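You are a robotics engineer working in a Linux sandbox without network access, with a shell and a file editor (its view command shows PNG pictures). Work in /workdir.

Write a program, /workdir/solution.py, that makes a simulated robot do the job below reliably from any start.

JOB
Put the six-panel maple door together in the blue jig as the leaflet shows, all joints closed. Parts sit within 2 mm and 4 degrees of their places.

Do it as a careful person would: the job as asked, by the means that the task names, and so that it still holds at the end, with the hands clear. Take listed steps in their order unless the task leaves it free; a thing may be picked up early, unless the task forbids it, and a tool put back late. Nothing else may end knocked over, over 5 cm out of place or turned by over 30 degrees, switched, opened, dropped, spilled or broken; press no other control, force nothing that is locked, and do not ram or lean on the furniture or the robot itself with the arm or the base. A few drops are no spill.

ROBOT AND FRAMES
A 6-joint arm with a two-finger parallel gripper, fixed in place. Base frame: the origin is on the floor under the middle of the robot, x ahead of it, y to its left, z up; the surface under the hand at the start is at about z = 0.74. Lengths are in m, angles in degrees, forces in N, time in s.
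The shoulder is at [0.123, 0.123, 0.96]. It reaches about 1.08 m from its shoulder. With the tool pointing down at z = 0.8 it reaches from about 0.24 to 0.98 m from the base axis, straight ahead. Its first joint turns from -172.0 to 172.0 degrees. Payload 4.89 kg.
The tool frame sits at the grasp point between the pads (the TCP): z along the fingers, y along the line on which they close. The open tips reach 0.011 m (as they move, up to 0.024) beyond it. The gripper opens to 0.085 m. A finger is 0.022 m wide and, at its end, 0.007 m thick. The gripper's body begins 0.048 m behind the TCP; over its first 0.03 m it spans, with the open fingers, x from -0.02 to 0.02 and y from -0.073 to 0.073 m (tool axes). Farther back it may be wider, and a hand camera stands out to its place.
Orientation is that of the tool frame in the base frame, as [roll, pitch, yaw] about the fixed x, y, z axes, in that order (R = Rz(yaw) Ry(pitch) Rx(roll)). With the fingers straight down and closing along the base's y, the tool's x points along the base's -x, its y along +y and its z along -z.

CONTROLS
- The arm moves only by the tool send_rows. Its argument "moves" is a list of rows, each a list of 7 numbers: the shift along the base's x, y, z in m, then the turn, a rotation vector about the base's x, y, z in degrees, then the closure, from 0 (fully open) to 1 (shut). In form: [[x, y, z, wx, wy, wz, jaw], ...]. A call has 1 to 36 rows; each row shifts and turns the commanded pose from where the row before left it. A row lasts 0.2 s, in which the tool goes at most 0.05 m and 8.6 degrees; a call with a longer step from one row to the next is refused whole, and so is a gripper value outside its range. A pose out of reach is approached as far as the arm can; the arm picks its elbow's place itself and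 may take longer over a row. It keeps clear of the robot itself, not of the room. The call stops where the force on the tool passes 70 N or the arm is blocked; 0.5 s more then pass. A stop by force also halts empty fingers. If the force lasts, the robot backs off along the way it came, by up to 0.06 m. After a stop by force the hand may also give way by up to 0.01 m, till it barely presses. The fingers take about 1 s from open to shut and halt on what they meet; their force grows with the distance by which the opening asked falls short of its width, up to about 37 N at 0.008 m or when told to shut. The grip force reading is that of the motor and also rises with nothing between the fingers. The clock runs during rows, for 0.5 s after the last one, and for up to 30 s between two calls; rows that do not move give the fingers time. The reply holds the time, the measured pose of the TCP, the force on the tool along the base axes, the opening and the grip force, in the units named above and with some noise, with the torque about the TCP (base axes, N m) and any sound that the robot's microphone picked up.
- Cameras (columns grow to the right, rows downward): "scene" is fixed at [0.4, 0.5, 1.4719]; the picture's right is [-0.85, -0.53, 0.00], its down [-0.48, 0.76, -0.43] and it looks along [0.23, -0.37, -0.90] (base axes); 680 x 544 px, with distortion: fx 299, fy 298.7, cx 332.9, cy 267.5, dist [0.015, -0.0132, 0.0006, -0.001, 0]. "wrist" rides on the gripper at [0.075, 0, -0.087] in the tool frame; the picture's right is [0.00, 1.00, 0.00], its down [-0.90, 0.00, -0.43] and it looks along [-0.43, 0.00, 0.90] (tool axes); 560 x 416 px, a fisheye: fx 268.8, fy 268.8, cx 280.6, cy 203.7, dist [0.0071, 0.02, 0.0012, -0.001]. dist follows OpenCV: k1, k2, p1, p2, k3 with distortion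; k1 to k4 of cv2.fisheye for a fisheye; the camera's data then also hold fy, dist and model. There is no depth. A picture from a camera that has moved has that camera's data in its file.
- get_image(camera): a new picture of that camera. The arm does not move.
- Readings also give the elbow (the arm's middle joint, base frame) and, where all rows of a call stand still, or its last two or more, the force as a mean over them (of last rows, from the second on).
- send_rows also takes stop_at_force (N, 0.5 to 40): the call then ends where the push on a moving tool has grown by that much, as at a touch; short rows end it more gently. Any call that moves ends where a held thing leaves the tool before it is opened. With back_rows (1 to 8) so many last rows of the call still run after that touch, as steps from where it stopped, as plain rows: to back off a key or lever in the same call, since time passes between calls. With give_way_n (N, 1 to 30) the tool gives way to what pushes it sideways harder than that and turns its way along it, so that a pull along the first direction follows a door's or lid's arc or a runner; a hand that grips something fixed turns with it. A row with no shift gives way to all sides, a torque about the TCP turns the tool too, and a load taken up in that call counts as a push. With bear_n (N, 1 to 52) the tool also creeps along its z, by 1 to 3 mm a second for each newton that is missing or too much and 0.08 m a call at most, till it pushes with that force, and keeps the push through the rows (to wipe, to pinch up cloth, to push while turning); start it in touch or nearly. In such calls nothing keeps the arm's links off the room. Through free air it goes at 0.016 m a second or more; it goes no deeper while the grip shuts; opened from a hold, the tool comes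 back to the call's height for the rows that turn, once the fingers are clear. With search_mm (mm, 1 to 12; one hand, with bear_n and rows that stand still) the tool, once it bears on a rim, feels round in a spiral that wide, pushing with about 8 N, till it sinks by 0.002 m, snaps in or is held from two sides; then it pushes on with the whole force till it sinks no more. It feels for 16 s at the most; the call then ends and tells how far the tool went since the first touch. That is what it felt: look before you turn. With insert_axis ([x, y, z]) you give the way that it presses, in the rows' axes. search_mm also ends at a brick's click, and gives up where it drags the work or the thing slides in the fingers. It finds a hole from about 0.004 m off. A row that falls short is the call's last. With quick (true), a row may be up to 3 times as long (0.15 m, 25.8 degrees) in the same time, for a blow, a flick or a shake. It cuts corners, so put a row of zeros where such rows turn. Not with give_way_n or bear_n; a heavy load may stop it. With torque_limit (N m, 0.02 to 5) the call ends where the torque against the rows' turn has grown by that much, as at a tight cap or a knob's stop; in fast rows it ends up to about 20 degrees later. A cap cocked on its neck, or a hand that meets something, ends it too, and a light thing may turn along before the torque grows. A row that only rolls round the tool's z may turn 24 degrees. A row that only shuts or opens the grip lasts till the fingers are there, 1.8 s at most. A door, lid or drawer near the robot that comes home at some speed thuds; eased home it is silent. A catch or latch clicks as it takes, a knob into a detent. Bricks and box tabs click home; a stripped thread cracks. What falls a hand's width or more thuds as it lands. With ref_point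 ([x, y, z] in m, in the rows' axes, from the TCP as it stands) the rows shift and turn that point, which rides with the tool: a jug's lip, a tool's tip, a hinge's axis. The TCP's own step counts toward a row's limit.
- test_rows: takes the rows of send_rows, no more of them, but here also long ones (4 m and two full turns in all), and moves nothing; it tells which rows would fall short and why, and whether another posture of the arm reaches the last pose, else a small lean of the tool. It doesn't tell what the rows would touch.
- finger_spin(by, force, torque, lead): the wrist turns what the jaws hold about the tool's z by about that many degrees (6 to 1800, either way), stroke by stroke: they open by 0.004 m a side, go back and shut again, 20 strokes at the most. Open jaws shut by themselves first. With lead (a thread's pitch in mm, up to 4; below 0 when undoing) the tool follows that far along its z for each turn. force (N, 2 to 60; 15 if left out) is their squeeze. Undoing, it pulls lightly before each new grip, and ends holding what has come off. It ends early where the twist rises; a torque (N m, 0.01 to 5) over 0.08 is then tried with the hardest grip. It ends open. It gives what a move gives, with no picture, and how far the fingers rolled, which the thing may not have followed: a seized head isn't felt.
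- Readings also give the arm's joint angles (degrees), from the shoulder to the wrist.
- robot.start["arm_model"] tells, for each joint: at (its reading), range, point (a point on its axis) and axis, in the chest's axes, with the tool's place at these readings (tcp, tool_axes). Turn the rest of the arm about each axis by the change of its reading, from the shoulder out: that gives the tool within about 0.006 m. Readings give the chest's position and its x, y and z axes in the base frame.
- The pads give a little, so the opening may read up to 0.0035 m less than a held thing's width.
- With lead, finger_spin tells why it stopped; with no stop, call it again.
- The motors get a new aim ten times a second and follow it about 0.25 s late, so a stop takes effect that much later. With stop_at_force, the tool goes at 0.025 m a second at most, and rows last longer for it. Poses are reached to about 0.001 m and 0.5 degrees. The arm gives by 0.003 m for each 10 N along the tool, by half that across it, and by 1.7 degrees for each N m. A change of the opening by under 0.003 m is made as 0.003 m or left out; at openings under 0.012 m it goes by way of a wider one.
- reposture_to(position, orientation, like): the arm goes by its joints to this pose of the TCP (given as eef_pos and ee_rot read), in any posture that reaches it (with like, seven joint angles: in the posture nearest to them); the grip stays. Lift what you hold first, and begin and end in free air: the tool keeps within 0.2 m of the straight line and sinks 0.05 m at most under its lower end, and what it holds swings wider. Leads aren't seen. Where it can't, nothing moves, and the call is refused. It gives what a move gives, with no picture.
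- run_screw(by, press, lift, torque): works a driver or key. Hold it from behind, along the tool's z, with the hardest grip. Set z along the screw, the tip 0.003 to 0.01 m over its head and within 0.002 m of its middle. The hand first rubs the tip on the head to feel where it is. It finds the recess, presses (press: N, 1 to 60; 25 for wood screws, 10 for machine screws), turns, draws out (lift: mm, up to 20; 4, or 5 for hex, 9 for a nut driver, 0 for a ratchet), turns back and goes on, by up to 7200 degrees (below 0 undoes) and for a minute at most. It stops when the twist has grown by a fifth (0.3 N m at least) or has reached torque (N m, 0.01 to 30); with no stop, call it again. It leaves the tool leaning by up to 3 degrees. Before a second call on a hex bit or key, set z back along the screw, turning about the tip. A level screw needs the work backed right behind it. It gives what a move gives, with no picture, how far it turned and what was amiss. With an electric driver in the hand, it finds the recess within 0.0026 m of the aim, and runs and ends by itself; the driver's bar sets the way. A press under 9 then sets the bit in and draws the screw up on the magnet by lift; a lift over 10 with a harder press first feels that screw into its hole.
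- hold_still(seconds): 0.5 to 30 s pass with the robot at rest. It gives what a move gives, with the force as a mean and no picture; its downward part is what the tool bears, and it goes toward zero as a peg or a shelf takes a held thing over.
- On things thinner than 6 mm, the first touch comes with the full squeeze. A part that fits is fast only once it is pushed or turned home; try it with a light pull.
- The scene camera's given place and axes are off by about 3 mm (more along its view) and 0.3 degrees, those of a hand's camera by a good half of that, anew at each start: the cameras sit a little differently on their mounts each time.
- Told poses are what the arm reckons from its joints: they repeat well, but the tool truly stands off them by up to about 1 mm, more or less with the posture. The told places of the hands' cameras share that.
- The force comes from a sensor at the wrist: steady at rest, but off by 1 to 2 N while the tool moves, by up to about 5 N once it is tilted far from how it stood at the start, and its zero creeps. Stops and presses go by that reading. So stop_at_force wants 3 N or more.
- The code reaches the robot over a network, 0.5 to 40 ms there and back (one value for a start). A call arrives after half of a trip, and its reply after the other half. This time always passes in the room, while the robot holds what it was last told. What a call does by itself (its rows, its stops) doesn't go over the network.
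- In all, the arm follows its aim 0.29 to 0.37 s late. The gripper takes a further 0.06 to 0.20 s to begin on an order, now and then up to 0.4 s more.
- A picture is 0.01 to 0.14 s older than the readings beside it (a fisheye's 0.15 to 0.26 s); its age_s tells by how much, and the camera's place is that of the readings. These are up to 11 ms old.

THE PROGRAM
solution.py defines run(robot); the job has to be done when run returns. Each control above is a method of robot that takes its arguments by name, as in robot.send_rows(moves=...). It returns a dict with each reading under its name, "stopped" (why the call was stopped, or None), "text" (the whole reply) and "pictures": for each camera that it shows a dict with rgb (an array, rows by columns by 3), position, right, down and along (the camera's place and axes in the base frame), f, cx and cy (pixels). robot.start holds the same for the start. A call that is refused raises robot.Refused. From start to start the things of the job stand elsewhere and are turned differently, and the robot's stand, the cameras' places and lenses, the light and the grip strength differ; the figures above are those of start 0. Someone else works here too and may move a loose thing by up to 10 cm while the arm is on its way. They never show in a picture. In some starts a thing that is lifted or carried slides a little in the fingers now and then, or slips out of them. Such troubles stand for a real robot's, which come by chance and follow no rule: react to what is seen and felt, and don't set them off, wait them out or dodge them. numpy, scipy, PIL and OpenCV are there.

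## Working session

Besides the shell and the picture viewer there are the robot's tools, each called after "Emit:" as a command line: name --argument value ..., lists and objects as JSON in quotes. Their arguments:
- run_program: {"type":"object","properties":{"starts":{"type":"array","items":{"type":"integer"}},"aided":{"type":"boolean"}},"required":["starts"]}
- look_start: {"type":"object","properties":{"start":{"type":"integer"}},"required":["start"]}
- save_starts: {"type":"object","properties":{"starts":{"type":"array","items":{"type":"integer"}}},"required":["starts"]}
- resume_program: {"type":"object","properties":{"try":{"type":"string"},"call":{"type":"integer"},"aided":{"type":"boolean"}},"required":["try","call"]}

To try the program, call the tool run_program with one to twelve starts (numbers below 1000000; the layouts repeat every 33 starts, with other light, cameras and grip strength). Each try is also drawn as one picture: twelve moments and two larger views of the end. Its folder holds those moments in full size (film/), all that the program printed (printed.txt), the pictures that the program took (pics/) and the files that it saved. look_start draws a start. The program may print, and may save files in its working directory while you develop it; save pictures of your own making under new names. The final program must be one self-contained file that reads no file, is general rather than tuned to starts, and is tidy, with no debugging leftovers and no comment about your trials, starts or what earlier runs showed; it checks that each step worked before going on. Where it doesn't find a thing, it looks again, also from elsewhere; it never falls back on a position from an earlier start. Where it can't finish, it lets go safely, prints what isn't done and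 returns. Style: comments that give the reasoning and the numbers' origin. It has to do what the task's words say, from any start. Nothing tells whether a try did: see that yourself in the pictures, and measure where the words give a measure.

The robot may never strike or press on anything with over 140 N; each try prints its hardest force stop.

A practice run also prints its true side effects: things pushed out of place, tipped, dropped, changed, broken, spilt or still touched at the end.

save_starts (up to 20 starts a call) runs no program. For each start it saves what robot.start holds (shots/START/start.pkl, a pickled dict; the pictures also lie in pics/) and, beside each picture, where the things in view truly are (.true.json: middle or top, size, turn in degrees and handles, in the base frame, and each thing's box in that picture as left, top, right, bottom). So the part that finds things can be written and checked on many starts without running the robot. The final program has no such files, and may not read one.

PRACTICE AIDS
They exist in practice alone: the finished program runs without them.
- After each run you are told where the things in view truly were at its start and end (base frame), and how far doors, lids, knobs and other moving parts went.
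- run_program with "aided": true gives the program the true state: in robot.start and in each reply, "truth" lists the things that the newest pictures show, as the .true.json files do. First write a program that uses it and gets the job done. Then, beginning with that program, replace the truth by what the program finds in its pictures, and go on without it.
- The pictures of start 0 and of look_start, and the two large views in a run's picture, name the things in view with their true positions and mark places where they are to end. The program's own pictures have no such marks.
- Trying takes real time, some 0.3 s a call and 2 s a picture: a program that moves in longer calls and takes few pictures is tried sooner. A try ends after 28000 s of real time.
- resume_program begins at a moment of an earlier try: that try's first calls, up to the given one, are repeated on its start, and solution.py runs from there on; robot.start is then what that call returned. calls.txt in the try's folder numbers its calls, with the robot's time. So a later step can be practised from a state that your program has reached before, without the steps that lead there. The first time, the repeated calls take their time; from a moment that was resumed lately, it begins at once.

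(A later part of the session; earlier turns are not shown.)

```bash
cd /workdir && cat src/g_strays.py src/h_plan.py
```

```text
class Scout(Bench):
    """Keeps track of the parts, and finds those that have been moved or have fallen, however they lie."""

    def survey(self):
        self.parts, self.white, self.holder = [], [], []
        self.find_jig()
        views = list(self.tour())
        self.detect(views)
        self.fence(views)
        # Whatever lies between things that stand on the bench is bench, too.
        corners = [apply(p.T, p.shape.points)[:, :2] for p in [*self.parts, self.jig]]
        self.ground = cv2.convexHull(np.vstack(corners).astype(np.float32))[:, 0].astype(float)

    def review(self, view):
        """Refines the loose parts that a picture shows well, and forgets those that aren't there."""
        for part in [p for p in self.parts if not p.fitted]:
            whole = len(Outline(view, part.shape, part.T).uv)
            shown = len(Outline(view, part.shape, part.T, self.others(part), within=0.48).uv)
            if shown > max(40, 0.7 * whole) and not self.confirm(part, view):
                self.parts.remove(part)

    def laid_down(self, shape, T):
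        """The pose squarely on the bench that is nearest to a given one."""
        axis = np.abs(T[2, :3]).argmax()
        up = T[:3, axis] * np.sign(T[2, axis])
        tilt = turn(unit(np.cross(up, Z)), np.arccos(min(up[2], 1)) / DEG)
        return pose((tilt @ T)[:3, :3], (*T[:2, 3], self.bench + shape.half[axis]))

    def locate(self, views, points):
        """The missing part that accounts for the stray wood among some points, or None."""
        if len(views) < 3:
            return None
        rng, backdrops = self.rng, [Backdrop(view, self) for view in views]
        solids = np.vstack([self.slab(), *[blocks(p.shape.boxes, p.T) for p in [*self.parts, self.jig]]])

        def judged(shape, T):
            """The pose refined on the edges, with its merit."""
            for _ in range(2):
                fit = Fit(views, shape, T, spread(3, 3, 3, 4, 3, 3), self.others(None), sides=True, reach=4.0)
                T = fit.T
            cover = sum(backdrop.cover(shape, T[None, :3, :3], T[None, :3, 3])[0] for backdrop in backdrops)
            # It can't cut into things, and it is unlikely to float.
            possible = fit.count > 60 and cover > 0 and clearance(blocks(shape.boxes, T), solids) > -3 * MM
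            floats = clearance(blocks(shape.hull, T), np.vstack([solids, *self.holder])) > 4 * MM
            return possible * np.sqrt(abs(cover)) * (fit.score - 0.2 - 0.15 * floats), fit.score, shape, T
        found = []
        for shape in [rest.shape for rest in RESTS if rest.shape.kind in self.missing()]:
            evidence = np.array([backdrop.evidence(shape, points) for backdrop in backdrops])
            seeds = points[np.argsort(-np.minimum(evidence, 3 * evidence).sum(0))[:1000]]
            starts = []
            for T in silhouette_poses(backdrops, shape, seeds, self.bench, rng):
                # Blur makes wood look larger than it is, and so nearer.
                for start in (T, lifted(T, -4 * MM), self.laid_down(shape, T)):
                    if all(np.abs(apply(start, shape.points) - apply(other, shape.points)).max() > 2 * MM for other in starts):
                        starts.append(start)
            found += [judged(shape, T) for T in starts]
        best = max(found, key=lambda option: option[0])
        # Outlines say least about the roll round a part's length and the place along it: try others.
        for size in np.geomspace(1, 0.3, 60):
            _, _, shape, T = best
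            T = T @ turn(shape.length, rng.normal() * 30 * size) @ shift(*rng.normal(size=3) * (shape.half / 12 + 3 * MM) * size)
            best = max(best, judged(shape, T), key=lambda option: option[0])
        merit, score, shape, T = best
        if merit <= 0 or score < 0.45 or self.outside(T[:3, 3]) > 0.12:
            return None
        square = self.laid_down(shape, T)
        level = np.abs(apply(square, shape.points) - apply(T, shape.points)).max() < 2.5 * MM
        part = Part(shape, square if level else T, level, strayed=True)
        self.note_grooves(part, views)
        return part

    def circle(self, target, distance, slants=(35, 25, 45, 15)):
        """Up to four pictures of a point, from sides that are well apart and from which nothing hides it."""
        toward, taken = heading(self.arm.points[0] - target), []
        for turned in (0, 60, 120, -60, -120, 180, 90, -90, 30, -30, 150, -150):
            choices = [(way, slant, toward + turned) for slant in slants for way in (distance, distance + 0.08)]
            choices = [choice for choice in choices if not any(
                shape.hides(T, (facing(target, *choice) @ CAMERA)[:3, 3], target[None])[0] for shape, T in self.others(None))]
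            if len(taken) < 4 and all(abs((turned - other + 180) % 360 - 180) > 45 for other in taken):
                view = self.look_at(target, choices)
                if view:
                    taken.append(turned)
                    yield view

    def hunt(self, view, tried):
        """Takes a closer look at the stray wood in a picture. `tried` holds the places looked at in vain."""
        while self.missing():
            blobs = [blob for blob in Backdrop(view, self).blobs(2e-4)      # a tenth of a muntin's top
                     if all(np.linalg.norm(blob.mean(0) - place) > 0.04 for place in tried)]
            if not blobs:
                return
            blobs.sort(key=lambda blob: self.outside(blob.mean(0)) > 0.04)      # that far out it may be the floor
            middle = blobs[0].mean(0)
            target = middle + unit(view.eye - middle) * 0.025
            views = [view, *self.circle(target, 0.36 if "stile" in self.missing() else 0.26)]
            for close in views[1:]:
                self.review(close)
            spots = self.rng.choice(blobs[0], 20000)
            part = self.locate(views, spots + unit(view.eye - spots) * self.rng.uniform(0, 0.4, (len(spots), 1)) ** 2)
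            if part:
                self.parts.append(part)
            else:
                tried.append(middle)

    def search_door(self):
        """If a part went missing over the door, gives the door a wide berth and looks whether it is on it."""
        x, y, z = apply(inv(self.jig.T), self.last_seen)
        top = max(apply(p.T, p.shape.points)[:, 2].max() for p in [*self.parts, self.jig] if p.fitted or p is self.jig) - self.bench
        if abs(x) > 0.3 or abs(y) > 0.08 or z < 0.07:
            return
        self.unsure = [blocks([(-0.28, 0.28), (-0.05, 0.05), (0, max(top + 0.12, 0.25))], self.jig.T)]
        self.withdraw()
        views = list(self.circle(apply(self.jig.T, (x, 0, top + 0.01)), 0.3, (50, 40, 30)))
        half = 0.24 if "stile" in self.missing() else 0.1
        part = self.locate(views, apply(self.jig.T, self.rng.uniform((x - half, -0.03, 0.04), (x + half, 0.03, z + 0.05), (20000, 3))))
        if part and part.T[2, 3] > self.bench + 0.075:      # one that is lower is seen better from nearer
            self.parts.append(part)

    def search_bench(self):
        """Looks where a part last was, then on the whole bench, then behind the door."""
        first = [] if self.last_seen is None else [self.overlook(np.r_[self.last_seen[:2], self.bench], 0.34)]
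        behind = (view for x in (-0.15, 0.15) for view in self.circle(apply(self.jig.T, (x, -0.07, 0.02)), 0.34))
        tried = []
        for view in filter(None, itertools.chain(first, self.tour(0.07), behind)):
            self.review(view)
            if len(self.parts) < sum(NEEDED.values()) - 2:      # too many to tell apart by their outlines
                self.detect([view])
            self.hunt(view, tried)
            if not self.missing():
                return

    def search(self):
        """Looks for any parts that are missing."""
        try:
            if self.missing() and self.last_seen is not None:
                self.search_door()
            if self.missing():
                self.search_bench()
        finally:
            self.unsure = []


# ---------------------------------------------------------------- the door, and ways to hold its parts

HOVER = 0.06        # the hand's height over a grasp for the last look at the part
ABOVE = 0.025       # a part's height over the door when it arrives there


class Slot:
    """A part's place in the door, in mm from the jig's origin.

    `catches` are the heights above that place at which the part's lower edge has to find its way
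    into something. `attitudes` are the turns of the shape that are right there. Where the hand can't
    go all the way, the part is let go between the heights `release`, where grooves guide it already.
    """

    def __init__(self, name, shape, x, z, catches, attitudes, release):
        self.name, self.shape, self.attitudes = name, shape, attitudes
        self.at, self.catches, self.release = shift(x * MM, 0, z * MM), np.array(catches) * MM, np.array(release) * MM
        # Down to this height a part passes between two rails, and it is its length that may not fit.
        self.lengthwise = self.catches[-3] if shape in (PANEL, MUNTIN) else np.inf
        self.part, self.attitude = None, None       # what stands there, and which way round


SAME, OVER, END_FOR_END, ABOUT = ANY_WAY = np.eye(4), turn(X, 180), turn(Y, 180), turn(Z, 180)


def leaflet():
    """The leaflet's steps, each a list of places. The heights add up from the jig's plate at 12.1 mm."""
    bays = -145, 0, 145
    return [[Slot("lower stile", STILE, 0, 34.6, [25.4], [SAME, ABOUT], (0, 12))],
            [Slot("right end rail", END_RAIL, -217.5, 137.1, [24, 14], [SAME, OVER], (0, 9)),      # grooves face inward
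             *[Slot("middle rail", MIDDLE_RAIL, x, 137.1, [24, 14], ANY_WAY, (0, 9)) for x in (-72.5, 72.5)],
             Slot("left end rail", END_RAIL, 217.5, 137.1, [24, 14], [ABOUT, END_FOR_END], (0, 9))],
            [Slot("lower panel", PANEL, x, 88.8, [194, 170, 10], ANY_WAY, (7, 135)) for x in bays],
            [Slot("muntin", MUNTIN, x, 136.3, [119.8, 95.8, 86.5, 9.3], ANY_WAY, (0, 72)) for x in bays],
            [Slot("upper panel", PANEL, x, 183.9, [99, 75, 9.3], ANY_WAY, (0, 48)) for x in bays],
            [Slot("top stile", STILE, 0, 239.6, [24, 14, 8.6], [OVER, END_FOR_END], (0, 12))]]


def finger_drop(width, tilt):
    """How far the lowest corner of a finger lies below the TCP when the hand tilts."""
    return finger_tip(width) * np.cos(tilt * DEG) + 0.011 * abs(np.sin(tilt * DEG))


def fingers_at(x, z, width, tilt):
    """The hand, closing along y, with its finger tips at x and their lowest corner at z."""
    return shift(x - finger_tip(0) * np.sin(tilt * DEG), 0, z + finger_drop(width, tilt)) @ pointing_down(0, tilt)


@functools.cache
def grasps(shape):
    """Poses of the hand on a part in the door (door's axes, from the part's middle), with costs."""
    found = []
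    if shape.kind == "rail":
        # A rail is taken lying flat with the hand tilted along it, and stood up by a quarter turn: the
        # hand then leans toward the robot, and its camera sees the lower tenon.
        for lean, up in itertools.product((45, 37, 53, 30, 60, 70), (20, 0, 40, 60)):
            depth = -7 * MM + finger_drop(0.045, 90 - lean)         # the tips stay 2.5 mm off the bench
            found.append((abs(lean - 45) / 15 + abs(up - 20) / 30, shift(0, depth, up * MM) @ pointing_down(90, -lean)))
        return sorted(found, key=lambda grasp: grasp[0])
    # The others are taken by their faces from above. Deep between the rails the hand must tilt to
    # get its camera clear of them. A stile is heavy enough to swivel unless held in the middle.
    tilts = (0, 10, 15, 22, 30, 40, 55, -10, -20, -30, -40, -55)
    offsets = (0,) if shape is STILE else (0, 10, 20, 28, 36, -10, -20, -30)
    for yaw, tilt, offset, depth in itertools.product((0, 180), tilts, offsets, (25, 19, 14)):
        tool = fingers_at(offset * MM, shape.half[2] - depth * MM, 2 * shape.half[1], tilt)
        found.append((abs(tilt) / 20 + abs(offset) / 25 + (25 - depth) / 10, turn(Z, yaw) @ tool))
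    # One that has fallen flat is taken across its width, and the hand then faces the door. The tips
    # stay off the bench, and under a stile they stay in front of the panels.
    fronts = {"panel": [(0, 4.5)], "stile": [(0, 5)],
              "muntin": itertools.product((0, 20, -20, 35, -35), (16, 10))}[shape.kind]
    for yaw, (tilt, depth), offset in itertools.product((0, 180), fronts, (0,) if shape is STILE else (0, 15, -15)):
        tool = fingers_at(offset * MM, shape.half[1] - depth * MM, 2 * shape.half[2], tilt)
        found.append((3 + abs(tilt) / 20 + abs(offset) / 25 + (depth == 10), turn(X, -90) @ turn(Z, yaw) @ tool))
    return sorted(found, key=lambda grasp: grasp[0])


def thickness(shape, grip):
    """A shape's size between the pads, for a pose of the tool in its frame."""
    return 2 * shape.half @ np.abs(grip[:3, 1])


def loosened(width, tool):
    """The opening at which a part is let go: 7 mm a side, but only 2 mm if it lies on a finger."""
    return min(OPEN, width + (0.014 if abs(tool[2, 1]) < 0.5 else 0.004))


def upward(tool):
    """The steepest way along the pads, by which they come to a part and leave it."""
    return unit(Z - tool[2, 1] * tool[:3, 1])


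def from_above(tool):
    return tool[2, 2] < -0.3 and abs(tool[2, 1]) < 0.75


def shapes_attitudes(shape):
    """The four ways in which a shape can rest on a long face, lying along x."""
    return [turn(X, roll) @ turn(Y, 90 * (shape.kind == "rail")) for roll in (0, 90, 180, 270)]


class Plan:
    """One way to take a part: the opening, and the tool's pose in the part's frame before the fingers
    shut (`grip`) and after (`square`). For a place in the door, also the part's attitude there."""

    def __init__(self, cost, part, opening, grip, square, slot=None, attitude=None):
        self.cost, self.part, self.opening, self.grip, self.square = cost, part, opening, grip, square
        self.slot, self.attitude = slot, attitude


class Planner(Scout):
    """Chooses how to take a part, and where to put one that can't go straight into the door."""

    def __init__(self, robot):
        super().__init__(robot)
        self.steps = leaflet()

    def strain(self, poses, width, things):
        """The cost of the hand's passing through some poses: low with room to spare; infinite if it can't."""
        gap, cost, slab = 0.01, 0.0, self.slab()
        for T in poses:
            q = self.arm.solve(T)
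            if q is None:
                return np.inf
            body = self.body(q, T, width, load=False)
            # The finger tips may come close to the bench; the links, known to 6 mm, may not.
            gap = min(gap, clearance(body, things, 0.01), 10 * clearance(body, slab, 0.01) - 0.005,
                      clearance(body[:5], slab, 0.016) - 0.006)
            if gap < 0.9 * MM:
                return np.inf
            # Near a straight elbow or the wrist's dead point, small moves of the tool are large ones of the joints.
            cost = max(cost, (28 * DEG - q[2]) / (10 * DEG), (0.5 - abs(np.sin(q[4]))) / 0.15,
                       (10 * DEG - self.arm.leeway(q)) / DEG)
        return cost + max(0.0, 7 * MM - gap) / (2 * MM)

    def way_in(self, part, grip, planned=()):
        """The cost of coming down on a part, and the opening that leaves most room."""
        tool, width = part.T @ grip, thickness(part.shape, grip)
        poses = [shift(*upward(tool) * way) @ tool for way in (0, 0.03, HOVER)]
        best, things = (np.inf, None), np.vstack([self.obstacles(part)[1:], *planned])
        if self.strain(poses[:1], min(width, OPEN), things) < np.inf:       # the tips go deeper as they shut
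            things = np.vstack([things, part.blocks()])
            for margin in (9, 7, 5, 3.5, 2.5):
                opening = min(OPEN, width + 2 * margin * MM)
                best = min(best, (self.strain(poses, opening, things), opening), key=lambda option: option[0])
                if best[0] == 0:
                    break
        return best

    def needs_regrip(self, slot, G):
        """Whether a grasp is the one across the lower stile's width: the hand can't face the jig so low."""
        return slot is self.steps[0][0] and abs(G[2, 1]) > 0.8

    def way_home(self, slot, G, things):
        """The cost of bringing a part to its place with a grasp; letting go early costs, too."""
        if self.needs_regrip(slot, G):
            return 0.0
        home = self.jig.T @ slot.at @ G
        width, best = loosened(thickness(slot.shape, G), G), np.inf
        for height in np.arange(slot.release[0], slot.release[1] - 2 * MM, 0.006):
            early = (height - slot.release[0]) / 0.02
            if early < best:
                heights = height, (height + slot.catches[0]) / 2, slot.catches[0] + ABOVE
                best = min(best, early + self.strain([lifted(home, up) for up in heights], width, things))
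        return best

    def choose(self, slot, part, planned=(), bound=np.inf):
        """The cheapest plan that takes a part straight to a place, or None.

        `planned` are blocks that will stand in the way by then.
        """
        things, best = np.vstack([self.obstacles(part)[1:], *planned]), None
        for cost, G in grasps(slot.shape):
            if cost >= bound:
                break
            home = None
            for attitude in slot.attitudes:
                grip = inv(attitude) @ G
                more, opening = self.way_in(part, grip, planned) if from_above(part.T @ grip) else (np.inf, None)
                if cost + more < bound:
                    home = self.way_home(slot, G, things) if home is None else home
                    if cost + more + home < bound:
                        best = Plan(cost + more + home, part, opening, grip, grip, slot, attitude)
                        bound = best.cost
        return best

    def grips(self, part):
        """Ways to get hold of a part as it lies: a cost, and the tool's pose before and after the fingers shut.

        Where room or reach is short, the hand may roll a little off square; the pads then turn the
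        part their way as they shut.
        """
        box = part.shape.hull[0, :, 1]
        for closing in np.eye(3)[2 * part.shape.half < 0.06]:
            if abs(part.T[2, :3] @ closing) > 0.75:
                continue
            up = unit(part.T[2, :3] * (1 - closing)) + 1e-9
            frame, width = pose(np.c_[np.cross(closing, up), closing, up]), 2 * box @ closing
            shares = (0,) if part.shape is STILE else (0, 0.3, -0.3, 0.6, -0.6, 0.85, -0.85)
            for x, depth in itertools.product(np.multiply(shares, np.abs(frame[:3, 0]) @ box), (0.025, 0.015)):
                ends = (np.array([-box, box]) - x * frame[:3, 0]) / up
                top, bottom = ends.max(0).min(), ends.min(0).max()
                for roll, tilt, yaw in itertools.product(span(30, 10), span(50, 12.5), (0, 180)):
                    square = shift(x, 0, max(top - depth, bottom)) @ turn(Z, yaw) @ fingers_at(0, 0, width, tilt)
                    grip = frame @ turn(X, roll) @ square
                    # The lower finger stays 3 mm off the bench.
                    tips = [(a * 0.011, b * (width / 2 + 0.016), finger_tip(width)) for a in (-1, 1) for b in (-1, 1)]
                    back = max(0, self.bench + 3 * MM - apply(part.T @ grip, tips)[:, 2].min()) / -min((part.T @ frame @ turn(X, roll) @ OVER)[2, 2], -0.3)
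                    held = min(depth, top - bottom) - back
                    if held > 0.009 and abs(roll) < 20 * (top - bottom) / width + 1:
                        square = shift(0, 0, back) @ square
                        cost = abs(roll) / 4 + abs(tilt) / 25 + abs(x) / 0.035 + (0.025 - held) / 0.012
                        yield cost, frame @ turn(X, roll) @ square, frame @ square

    def reach_for(self, part):
        """The cheapest plan to get hold of a part in any way, or None."""
        best = None
        for cost, grip, square in sorted(self.grips(part), key=lambda option: option[0]):
            if best and cost >= best.cost:
                break
            more, opening = self.way_in(part, grip)
            if cost + more < (best.cost if best else np.inf):
                best = Plan(cost + more, part, opening, grip, square)
        return best

    def resting(self, shape, point, attitude):
        """The pose of a shape over a point of the bench, with its lowest edge on it."""
        return shift(*point[:2], self.bench + np.abs(attitude[2, :3]) @ shape.hull[0, :, 1]) @ attitude

    def free_place(self, part, grip, slot, planned=()):
        """Where to let go of a part, held with a grip, so that it then goes straight to a place; or None.

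        If no way of standing it will do, it is let go leaning over, to fall flat.
        """
        shape, things = part.shape, np.vstack([self.obstacles(part)[1:], *planned])
        ends = np.outer([-1, 1], shape.half * shape.length)
        points = apply(self.jig.T, [(x, y, 0) for x in span(0.6, 0.025) for y in span(0.25, 0.025)])[:, :2]
        # The arm is at its best about 0.6 m from its foot; the shorter the way, the better.
        awkward = (np.abs(np.linalg.norm(points - self.arm.points[0, :2], axis=1) - 0.6) / 0.1
                   + np.linalg.norm(points - part.T[:2, 3], axis=1) / 0.2)
        options = []
        for lean, stand in itertools.product((0, 40, -40), shapes_attitudes(shape)):
            held, after = turn(X, lean) @ stand, turn(X, 90 * np.sign(lean)) @ stand
            on_edge = abs(stand[2, 1]) < 0.5
            if (from_above(held @ grip) and abs((stand @ grip)[2, 1]) < 0.1 and (on_edge if lean else shape is not PANEL)
                    and any(from_above(after @ inv(a) @ G) for a in slot.attitudes for _, G in grasps(slot.shape))):
                options.append((held, shift(0, -np.sign(lean) * 0.02) @ after))
        for (held, after), (need, bound) in itertools.product(options, ((0.035, 3.0), (0.02, 6.0), (0.012, 12.0))):
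            bound += 9 * (abs(after[2, 1]) > 0.5 and shape.kind != "rail")      # what a grasp across the width costs
            for point, yaw in itertools.product(points[np.argsort(awkward)[:400]], range(-180, 180, 30)):
                spin = turn(Z, yaw + heading(part.T[:3, :3] @ shape.length))
                there, then = (Part(shape, self.resting(shape, point, spin @ T)) for T in (held, after))
                if (self.outside(apply(then.T, ends)).max() < 0 and clearance(then.blocks(), things, 0.04) > need
                        and self.way_in(there, grip)[0] < 3 and self.choose(slot, then, planned, bound)):
                    return there.T
        return None

    def shoves(self, part):
        """Ways to move a part that can't be gripped with the shut fingers, the best first.

        Each is the finger tips' first place, their level way from there, and whether they press on
        the part's top (else they push its side).
        """
        things, box = self.obstacles(part)[1:], part.shape.hull[0, :, 1]
        corners = apply(part.T, list(itertools.product(*zip(-box, box))))
        top = np.abs(part.T[2, :3]).argmax()
        broad = abs(part.T[2, top]) > 0.8 and np.delete(box, top).min() > 0.008
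        gap, foot = clearance(part.blocks(), things), self.arm.points[0]
        if gap < -8 * MM:       # it stands in the holder or in a groove
            return []
        lengthwise = heading(np.cross(Z, part.T[:3, 1]) if abs(part.T[2, 1]) < 0.9 else part.T[:3, :3] @ part.shape.length)
        options = []
        for yaw, length in itertools.product(np.arange(0, 360, 15) + lengthwise, (0.05, 0.08, 0.12)):
            way = turn(Z, yaw)[:3, 0] * length
            gaps = [clearance(part.blocks(shift(*way * share) @ part.T), things, 0.07) for share in np.linspace(0, 1, 9)]
            if min(gaps) < min(gap, 0) - 2.5 * MM or self.outside(corners + way).max() > max(0, self.outside(corners).max()):
                continue
            # Room round the part counts, and not being at arm's length.
            merit = gaps[-1] - 0.1 * length - 0.5 * max(0, np.linalg.norm((part.T[:3, 3] + way - foot)[:2]) - 0.72)
            if broad:
                for spot in itertools.product(*[(np.sign(part.T[2, a]),) if a == top else (0, 0.5, -0.5) for a in range(3)]):
                    options.append((merit - 0.004 * np.abs(spot).sum(), apply(part.T, box * spot), way, True))
            behind = part.T[:3, 3] + unit(way) * (((corners - part.T[:3, 3]) @ unit(way)).min() - 0.02)
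            behind[2] = max(min(part.T[2, 3] - 0.005, corners[:, 2].min() + 0.03), self.bench + 2 * MM)
            for aside in (0, 7 * MM, -7 * MM):      # the tips are wide enough to catch even a panel's edge so
                options.append((merit - 0.015 - abs(aside), behind + aside * np.cross(Z, unit(way)), way + unit(way) * 0.01, False))
        return [option[1:] for option in sorted(options, key=lambda option: -option[0])]

    def plan_shove(self, part, skip):
        """The hand's first pose, its way, and whether it presses on top; or None. The best few may be skipped."""
        things = self.obstacles(part)[1:]
        for point, way, on_top in self.shoves(part):
            best = np.inf, None
            for tilt, yaw in itertools.product((0, 20, -20, 35, -35, 50), heading(way) + np.arange(0, 360, 45)):
                lowest = turn(Z, yaw)[:3, 0] * 0.011 * np.sign(tilt) * np.cos(tilt * DEG) * on_top
                tool = shift(*point + lowest) @ turn(Z, yaw) @ fingers_at(0, 0, 0, tilt)
                if abs(tilt) / 25 < best[0]:
                    cost = abs(tilt) / 25 + self.strain([shift(*way * share) @ tool for share in (0, 1, 0.5)], 0, things)
                    if cost < best[0]:
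                        cost += self.strain([lifted(tool, up) for up in (0.008, 0.04)], 0, np.vstack([things, part.blocks()]))
                    best = min(best, (cost, tool), key=lambda option: option[0])
            if best[0] < 6:
                if not skip:
                    return best[1], way, on_top
                skip -= 1
        return None
```

```bash
cd /workdir && cat src/i_job.py
```

```text
# ---------------------------------------------------------------- taking and setting down

class Handler(Planner):
    """Takes parts up, sets them down, and shoves those that it can't take."""

    def __init__(self, robot):
        super().__init__(robot)
        self.origin, self.first_hold = None, None       # where the held part lay, and how it first sat in the fingers
        self.fumbles, self.shoved = 0, 0                # failed grips, and shoves, since a part last came up

    def aim_with(self, goal, point, height):
        """Moves a point that rides with the tool to a height over its goal, and corrects by the readings.

        The arm lands up to a millimetre and half a degree off its aim, but it reads its pose far better.
        """
        arm = self.arm
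        arm.line(lifted(goal @ inv(point), height), still=2)
        for _ in range(2):
            error = (goal[:3, 3] - (arm.T @ point)[:3, 3]) * [1, 1, 0]
            if np.linalg.norm(error) > 0.6 * MM:
                arm.line(shift(*0.8 * error) @ arm.aim, still=2)

    def verify(self, part, view, expected):
        """Makes sure that a picture which shows a part's place shows the part there."""
        shown = len(Outline(view, part.shape, part.T, self.others(part), sides=not part.level).uv) > 40
        if shown and not self.confirm(part, view):
            self.forget(part)
            raise Trouble(f"a {part.shape.kind} is not where it was")
        way, angle = apart(expected, part.T)
        if way > 6 * MM or angle > 4:
            raise Trouble(f"a {part.shape.kind} has been moved")

    def straddle(self, tool):
        """Gets the fingers round a panel's width, which leaves them only 1 mm a side.

        The hand comes down rolled, with one finger 4 mm beside the panel and the other above it. The
        first pushes the panel along a little, and the second is then sure to clear it.
        """
        def leaning(side, gap=3 * MM, roll=6.0):
            tip = shift(0, side * OPEN / 2, finger_tip(OPEN))
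            return tool @ shift(0, side * gap) @ tip @ turn(X, side * roll) @ inv(tip)
        arm, up, things = self.arm, upward(tool), self.obstacles()[1:]
        side = max((-1, 1), key=lambda side: self.room(shift(*up * 0.008) @ leaning(side), things=things))
        arm.line(shift(*up * 0.009) @ leaning(side), step=0.008, still=2)
        arm.line(shift(*up * -0.003) @ leaning(side), step=0.0008, still=1, stop_at_force=3.5)
        height = (arm.T - leaning(side))[:3, 3] @ up
        if height > 3 * MM:         # it has come down on the panel
            return False
        ways = [leaning(side), leaning(side, -2.5 * MM), leaning(side, -2.5 * MM, 0)]
        return all(arm.line(shift(*up * (height + 0.8 * MM)) @ T, step=0.002, stop_at_force=10) for T in ways)

    def pick(self, plan):
        """Takes a resting part and lifts it clear of its neighbours."""
        arm, part, expected = self.arm, plan.part, plan.part.T
        width = thickness(part.shape, plan.square)

        def over(way):
            return shift(*upward(part.T @ plan.grip) * way) @ part.T @ plan.grip
        self.fumbles += 1
        view = self.overlook(part.T[:3, 3], 0.3) if part.shape is STILE else None
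        if view:            # only a look across a stile shows both its ends
            self.verify(part, view, expected)
        arm.grip(plan.opening)
        self.travel(over(HOVER))
        self.verify(part, self.look(), expected)
        arm.line(over(0.03), still=2)
        self.verify(part, self.look(), expected)
        reached = self.straddle(over(0)) if width > 0.08 else arm.line(over(0), step=0.004, still=1, stop_at_force=6)
        if reached:
            arm.grip(0)
        # The pads give by up to 3.5 mm.
        if not reached or not -3.5 * MM < arm.width - width < 1.5 * MM + plan.opening / 10:
            arm.grip(plan.opening)
            arm.line(over(HOVER), step=0.015, still=2)
            self.forget(part)
            raise Trouble(f"a {part.shape.kind} could not be gripped")
        # The pads centre the part and square it; along them it stays where it was.
        hold = inv(plan.square)
        hold[[0, 2], 3] += (inv(arm.T) @ part.T - inv(plan.grip))[[0, 2], 3]
        hold = turn(Y, numbers(inv(arm.T) @ part.T @ plan.grip)[4] / DEG) @ hold
        self.held, self.origin, self.hold, self.first_hold, arm.least_width = part, arm.T @ hold, hold, hold, width - 3.5 * MM
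        things = self.obstacles()[1:]
        up = max((Z, upward(arm.T)), key=lambda up: min(self.room(shift(*up * way) @ arm.T, things=things) for way in (0.02, HOVER)))
        self.carry([shift(*up * way) @ arm.aim for way in (0.003, 0.008, 0.015, 0.025, 0.04, HOVER)])
        self.fumbles = self.shoved = 0

    def carry(self, poses, **options):
        if not self.arm.send(poses, still=2, **options):
            raise Trouble(f"the arm was stopped: {self.arm.stopped}")

    def check_hold(self):
        """A picture in which the held part's pose in the fingers has been measured."""
        view, part = self.look(), self.held
        others, pads = self.others(part), view.tool @ shift(0, 0, 0.01)
        fit = Fit([view], part.shape, part.T, spread(0.5, 0.3, 0.5, 0.4, 0.5, 0.4), others, sides=True, frame=pads)
        # It may have slid along the pads or swivelled between them.
        ranges = {0: span(10 * MM, MM), 2: span(12 * MM, 1.5 * MM) + 9 * MM, 4: span(3 * DEG, 0.5 * DEG)}
        starts = [start for angle in (-12, -6, 0, 6, 12) for start in best_shifts(
            view, part.shape, pads @ turn(Y, angle) @ inv(pads) @ fit.T, ranges, 4, others, sides=True, frame=pads)]
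        slid = max((Fit([view], part.shape, start, spread(3, 0.2, 3, 0.2, 3, 0.2), others, sides=True, frame=pads)
                    for start in [fit.T, *starts]), key=lambda f: f.evidence)
        part.T = (slid if slid.evidence > fit.evidence + 2 else fit).T
        self.hold = inv(view.tool) @ part.T
        return view

    def let_go(self):
        arm = self.arm
        arm.grip(loosened(arm.width, arm.T))
        self.held = None
        if abs(arm.T[2, 1]) > 0.5:      # a finger is under the part, and must slide out
            self.withdraw(-arm.T[:3, 2])
        else:
            self.withdraw()

    def set_down(self, T):
        """Sets the held part down by feel. Unless it then stands squarely, it has to be found again."""
        arm, part = self.arm, self.held
        self.travel(lifted(T @ inv(self.hold), HOVER))
        self.check_hold()
        arm.line(lifted(T @ inv(self.hold), 0.015), step=0.01)
        arm.line(lifted(T @ inv(self.hold), -0.004), step=0.002, still=1, stop_at_force=5)
        part.T, part.strayed = T, True
        part.level = np.abs(T[2, :3]).max() > 0.9999 and abs((arm.T @ self.hold - T)[2, 3]) < 5 * MM
        self.let_go()
        if not part.level:
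            self.forget(part)

    def put_back(self):
        """Empties the fingers after a mishap."""
        arm, part, least = self.arm, self.held, self.arm.least_width
        arm.grip(0)
        if arm.width > least:
            arm.least_width = least
            self.set_down(self.origin)
        else:
            part.T, self.held = arm.T @ self.hold, None
            self.forget(part)
            self.withdraw()

    def move_over(self, part, slot, planned=()):
        """Moves a part on the bench to where it can go straight to a place. False if it can't be done."""
        plan = self.reach_for(part)
        there = self.free_place(part, plan.square, slot, planned) if plan else None
        if there is None:
            return False
        self.pick(plan)
        self.set_down(there)
        return True

    def shove(self, part):
        """Drags or pushes a part toward open bench with the shut fingers; then it has to be found again."""
        arm, plan = self.arm, self.plan_shove(part, self.shoved * (self.shoved - 1))
        self.fumbles, self.shoved = 0, self.shoved + 1
        if plan is None:
            self.shoved = 0
            self.forget(part)
            raise Trouble(f"the hand can't get at a {part.shape.kind}")
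        tool, way, on_top = plan
        arm.grip(0)
        self.travel(lifted(tool, 0.04))
        arm.line(lifted(tool, 0.012), step=0.01)
        arm.line(lifted(tool, -0.008 * on_top), step=0.0015, still=1, stop_at_force=4)
        if on_top:      # the tips grip wood better than the bench does
            arm.line(shift(*way) @ arm.aim, step=0.003, bear_n=4)
        else:
            arm.line(shift(*way + MM * Z) @ arm.aim, step=0.003, stop_at_force=10)
        arm.aim = arm.T
        self.withdraw()
        self.forget(part)


# ---------------------------------------------------------------- putting the door together

class Joiner(Handler):
    def hosts(self, slot):
        """The places of the parts that guide a part into its own place."""
        if slot.shape.kind == "rail":
            return self.steps[0]
        return [rail for rail in self.steps[1] if rail.part and abs(rail.at[0, 3] - slot.at[0, 3]) < slot.shape.half[0] + 0.03]

    def target(self, slot, view=None):
        """Where a part belongs (door's axes), going by where its hosts really stand."""
        places, errors = [], []
        for host in self.hosts(slot):
            part = host.part
            if view:
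                fit = Fit([view], part.shape, part.T, spread(0.7, 0.7, 0.2, 0.2, 0.1, 0.1), self.others(part), within=0.3)
                if fit.support > 0.5:
                    part.T = fit.T
            mouth = np.array([(slot if part.shape is STILE else host).at[0, 3], 0, host.at[2, 3] + part.shape.half[2]])
            places.append(mouth[0] - slot.at[0, 3])
            errors.append(apply(inv(self.jig.T) @ part.T @ inv(host.at @ host.attitude), mouth) - mouth)
        if not places:
            return self.jig.T @ slot.at
        dx, dy, _ = np.mean(errors, 0)
        slope = np.dot(places, np.array(errors)[:, 1]) / (np.dot(places, places) + 0.01)
        return self.jig.T @ slot.at @ shift(dx, dy) @ turn(Z, slope / DEG)

    def lower(self, slot, home, floor, doubt):
        """Lowers the held part by feel, down to a height over its place. Returns the height it got to.

        It may hang lower in the fingers than is thought, by `doubt`.
        """
        arm, axes = self.arm, home[:3, :3].T
        force, torque = arm.force, arm.torque       # what the sensor reads in free air

        def height(tool):
            return (tool @ self.hold)[2, 3] - home[2, 3]

        def go(to, step, limit):
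            return arm.line(lifted(arm.aim, to - height(arm.aim)), step=step, still=2, stop_at_force=limit)

        last, stride, nudges = np.zeros(3), 0.0, 0
        while nudges < 14:
            now = height(arm.aim)
            ahead = slot.catches[slot.catches - doubt < now]
            if now < floor + 0.1 * MM or (not floor and not len(ahead)):
                break
            # Past a catch in small steps: 6 N on one end, which takes 2.5 mm, would swivel the part in the fingers.
            stopped = not go(max(floor, min(now - 2 * MM, ahead.max(initial=-1) + doubt)), 0.005, 7)
            push = axes @ (arm.force - force)
            foot = apply(arm.T @ self.hold, (0, 0, 0)) - slot.shape.half[2] * Z
            twist = axes[1] @ (arm.torque - torque + np.cross(arm.T[:3, 3] - foot, arm.force - force))
            if not (stopped or push[2] > 2.5 or (slot.shape is STILE and abs(twist) > 0.2)):
                continue
            # A lead-in pushes the right way. An end that lands on a flat shows by its torque.
            way = np.sign(push) * (np.abs(push) > 1.2) * [1, 1, 0]
            if abs(twist) > 0.08 and slot.lengthwise < height(arm.T) + 3 * MM:
                way[0] = np.sign(twist)
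            if not way.any() or height(arm.T) < slot.catches[-1] - 2.5 * MM:
                return height(arm.T)
            # A muntin has 0.4 mm of play; longer strides follow only while the way stays the same.
            stride = min(stride + 0.2 * MM, 1.2 * MM) if way @ last > 0 else 0.5 * MM
            last, nudges = way, nudges + 1
            clear = lifted(arm.aim, height(arm.T) + 2 * MM - height(arm.aim))      # or the host would be dragged along
            arm.send([clear, clear, shift(*axes.T @ way * stride) @ clear], still=1)
        if not floor and nudges < 14:
            go(-4 * MM, 0.0015, 7)      # too deep by what the arm gives, to press it home
        return height(arm.T)

    def deepest(self, slot, goal):
        """The least height over its place at which the held part can be let go, for the hand's sake."""
        tool, things = goal @ inv(self.hold), self.obstacles()[1:]
        for height in np.arange(*slot.release, 0.002):
            if self.strain([lifted(tool, height)], loosened(self.arm.width, tool), things) < np.inf:
                return height
        raise Trouble(f"the hand has no room to set the {slot.name}")

    def insert(self, plan):
        """Puts the held part in its place and lets go."""
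        arm, slot, part = self.arm, plan.slot, self.held
        slot.attitude = plan.attitude
        entry, foot = slot.catches[0], shift(0, 0, -part.shape.half[2])
        # A part that the camera sees edge on shows best beside the door, against the blue plate.
        aside = shift(0, 0.022 + part.shape.half[1] if part.shape.kind in ("panel", "muntin") else 0, 0)

        def tool_at(place, height):
            return lifted(place @ plan.attitude, entry + height) @ inv(self.hold)
        self.travel(tool_at(self.target(slot) @ aside, ABOVE))
        for dx, dy in ((0, 0), (0, 0), (0, 1.5), (0, -1.5), (2.5, 0), (-2.5, 0)):
            self.carry(arm.steps(arm.aim, tool_at(self.target(slot) @ aside, 0.018), 0.01))
            home = self.target(slot, self.check_hold())
            floor = self.deepest(slot, home @ plan.attitude)
            doubt = 4.5 * MM + min(apart(self.first_hold, self.hold)[0] / 2, 5 * MM)      # more, if it has slid
            self.carry(arm.steps(arm.aim, tool_at(home, 0.014), 0.01))
            self.aim_with(home @ shift(dx * MM, dy * MM) @ foot, self.hold @ inv(plan.attitude) @ foot, entry + doubt + 2.5 * MM)
            # Once it is past its last catch, a part can't but go home.
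            if self.lower(slot, home, floor, doubt) < max(floor + 3 * MM, slot.catches[-1] - 2.5 * MM):
                break
            self.carry(arm.steps(arm.aim, lifted(arm.aim, (home - arm.aim @ self.hold)[2, 3] + entry + 0.018), 0.008))
        else:
            raise Trouble(f"the {slot.name} doesn't go in")
        part.T, part.fitted, slot.part = home @ plan.attitude, True, part
        self.let_go()

    def regrip(self, plan):
        """Changes the hold on the lower stile from its width to its faces. Returns the new plan.

        It is laid on the jig's cheeks with its groove toward the robot. The hand slants down with
        one finger under its front edge, and the pads tip it up about its back edge as they shut.
        """
        part, slot, (_, thick, wide) = self.held, plan.slot, STILE.half
        edge = self.jig.T @ shift(0, -wide, 0.038)
        lying = shift(0, wide, thick) @ ABOUT @ turn(X, 90) @ plan.attitude
        self.set_down(edge @ lying)
        opening, things, options = 2 * (thick + 2 * wide * np.sin(30 * DEG) + 3 * MM), self.obstacles(part)[1:], []
        for _, G in grasps(STILE)[:2]:
            square = inv(plan.attitude) @ G
            tool = edge @ turn(X, 30) @ lying @ square
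            cost = self.strain([tool, tool @ shift(0, 0, -HOVER)], opening, things) + self.way_home(slot, G, things)
            options.append(Plan(cost, part, opening, inv(edge @ lying) @ tool, square, slot, plan.attitude))
        plan = min(options, key=lambda option: option.cost)
        if part not in self.parts or plan.cost == np.inf:
            raise Trouble("the lower stile can't be stood up")
        self.pick(plan)
        return plan

    def adopt(self, slot):
        """Takes a part that has slipped from the fingers into its place for fitted."""
        home = self.jig.T @ slot.at
        for part in self.loose(slot.shape.kind) if slot.attitude is not None else []:
            T = inv(home) @ part.T
            if np.abs(T[:2, 3]).max() < 3 * MM and abs(T[2, 3]) < slot.catches[0] - 5 * MM and np.abs(np.diag(T)).min() > 0.995:
                part.shape, part.T = slot.shape, lifted(home, T[2, 3]) @ slot.attitude
                part.known, part.fitted, slot.part = True, True, part
                return

    def proud(self, slot):
        """How far a fitted part stands above its place at its two ends; None if it isn't seen there."""
        part, front = slot.part, heading(self.jig.T[:3, 1])
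        home = self.jig.T @ slot.at
        for distances in ((0.24, 0.2, 0.28), (0.3, 0.34)):
            view = self.look_at(apply(home, (0, 0, part.shape.half[2] / 2)),
                                [(distance, slant, front + swerve) for swerve in (0, 25, -25)
                                 for distance in distances for slant in (50, 40, 60, 30)])
            if view is None:
                continue
            others, prior = self.others(part), spread(1, 0.4, 3, 0.2, 1, 0.2)
            fit = Fit([view], part.shape, part.T, prior, others, reach=4.0)
            if fit.support < 0.5:
                ranges = {2: span(0.012, 1.5 * MM), 4: span(0.009, 1.5 * MM) / part.shape.half[0]}
                fit = Fit([view], part.shape, best_shift(view, part.shape, part.T, ranges, others), prior, others)
            if fit.support >= 0.5:
                ends = np.outer([-1, 1], X) * part.shape.half
                return apply(inv(home) @ fit.T @ inv(slot.attitude), ends)[:, 2]
        return None

    def press(self, slot, ends):
        """Pushes a fitted part's higher end down with the shut fingers. Returns the height that they felt."""
        arm, half = self.arm, slot.shape.half
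        arm.grip(0)
        things = self.obstacles(slot.part)[1:]
        x = half[0] * (2 * ends.argmax() - 1) * (0.9 if slot.shape is STILE else 0.3)
        for tilt, yaw in itertools.product((0, 15, 30, 40), (90, 0, 180, -90)):
            touch = self.jig.T @ slot.at @ shift(x, 0, half[2]) @ turn(Z, yaw) @ fingers_at(0, 0, 0, tilt)
            if self.strain([lifted(touch, up) for up in (-0.002, 0.02, 0.04)], 0, things) < 4:
                self.travel(lifted(touch, 0.04))
                arm.line(lifted(touch, ends.max() + 0.006), step=0.01)
                arm.line(lifted(touch, -0.009), step=0.0015, still=1, stop_at_force=15)
                height = (arm.T - touch)[2, 3]
                arm.line(lifted(arm.aim, 0.04), step=0.015, still=1)
                return height
        return np.inf

    def inspect(self, slot):
        """Looks whether a part is home, and presses on an end that is not. If that fails, it counts as loose."""
        felt = np.full(2, np.inf)
        for _ in range(4):
            ends = self.proud(slot)
            if ends is None:
                break
            ends[felt < 0.5 * MM] = 0       # touch is surer than sight
            if ends.max() < 1.5 * MM:
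                return
            felt[ends.argmax()] = self.press(slot, ends)
        self.forget(slot.part)
        slot.part = None
        raise Trouble(f"the {slot.name} is not in its place")

    def choices(self, slot):
        """The loose parts that may do for a place, in the order in which to try them."""
        kind = slot.shape.kind
        if not all(p.known for p in self.loose(kind)):
            self.identify(kind)
        parts = [p for p in self.loose(kind) if p.shape is slot.shape or not p.known]
        if slot.shape is STILE:     # one is laid out groove up, the other groove down
            return sorted(parts, key=lambda p: -p.known * p.T[2, 2] * slot.attitudes[0][2, 2])[:1]
        # Strays come first, then the farthest: the fuller the jig, the less the arm can reach past it.
        return sorted(parts, key=lambda p: (not p.known, not p.strayed, -np.linalg.norm(p.T[:3, 3] - self.arm.points[0])))

    def prepare(self, slot):
        """A plan for a place; or None, if a part first had to be moved over."""
        parts = self.choices(slot)
        # One that lies askew may be on the jig or on another part: it is dealt with at once.
        askew = [p for p in self.parts if not p.fitted and not p.level]
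        order = [max(askew, key=lambda p: p.T[2, 3])] if askew else parts
        if not order:
            raise Trouble(f"no {slot.shape.name} is to be seen")
        for part in order if self.fumbles < 3 else []:
            plan = self.choose(slot, part) if part in parts and part.known else None
            if plan:
                return plan
            places = [place for step in self.steps for place in step if not place.part and place.shape.kind == part.shape.kind]
            if (part.strayed or part.shape is not PANEL) and self.move_over(part, slot if part in parts else places[-1]):
                return None
        self.shove(order[0])
        return None

    def fetch_muntins(self):
        """Brings over the muntins that the standing rails would put out of reach."""
        slot, rails = self.steps[3][1], [blocks(MIDDLE_RAIL.hull, self.jig.T @ rail.at) for rail in self.steps[1]]
        self.search()
        for part in self.loose("muntin"):
            if not self.choose(slot, part, rails, bound=4.5):
                self.move_over(part, slot, rails)

    def put_in(self, slot):
        for _ in range(8):
            if not slot.part:
                self.search()
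                self.adopt(slot)
            plan = None if slot.part else self.prepare(slot)
            if plan:
                self.pick(plan)
                self.insert(self.regrip(plan) if self.needs_regrip(slot, plan.attitude @ plan.square) else plan)
            if slot.part:
                return self.inspect(slot)
        raise Trouble(f"no {slot.shape.name} can be taken")

    def keep_at(self, task, *args):
        """Does a task, starting it afresh with empty fingers after a mishap, until the same one has come six times."""
        mishaps = []
        while True:
            try:
                if self.held:
                    self.put_back()
                return task(*args)
            except Trouble as trouble:
                mishaps.append(str(trouble)[:24])
                if mishaps.count(mishaps[-1]) == 6:
                    raise
                print(f"{trouble}; trying again")

    def build(self):
        self.keep_at(self.survey)
        for step in self.steps:
            if step is self.steps[1]:
                self.keep_at(self.fetch_muntins)
            for slot in step:
                self.keep_at(self.put_in, slot)

    def stand_down(self):
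        """Leaves the hand empty and clear of everything."""
        arm = self.arm
        with contextlib.suppress(Trouble):
            if self.held:
                self.put_back()
        with contextlib.suppress(Trouble):
            if self.held:       # it couldn't be put back: it is lowered onto whatever is under it
                arm.least_width = 0.0
                arm.line(lifted(arm.aim, self.bench - arm.aim[2, 3]), step=0.003, stop_at_force=5)
                self.let_go()
            self.withdraw()


def run(robot):
    joiner = Joiner(robot)
    try:
        joiner.build()
        print("The door is together, and each part was seen to be home.")
    except Trouble as trouble:
        print(f"Given up: {trouble}. Not done:", ", ".join(slot.name for step in joiner.steps for slot in step if not slot.part))
    joiner.stand_down()
```

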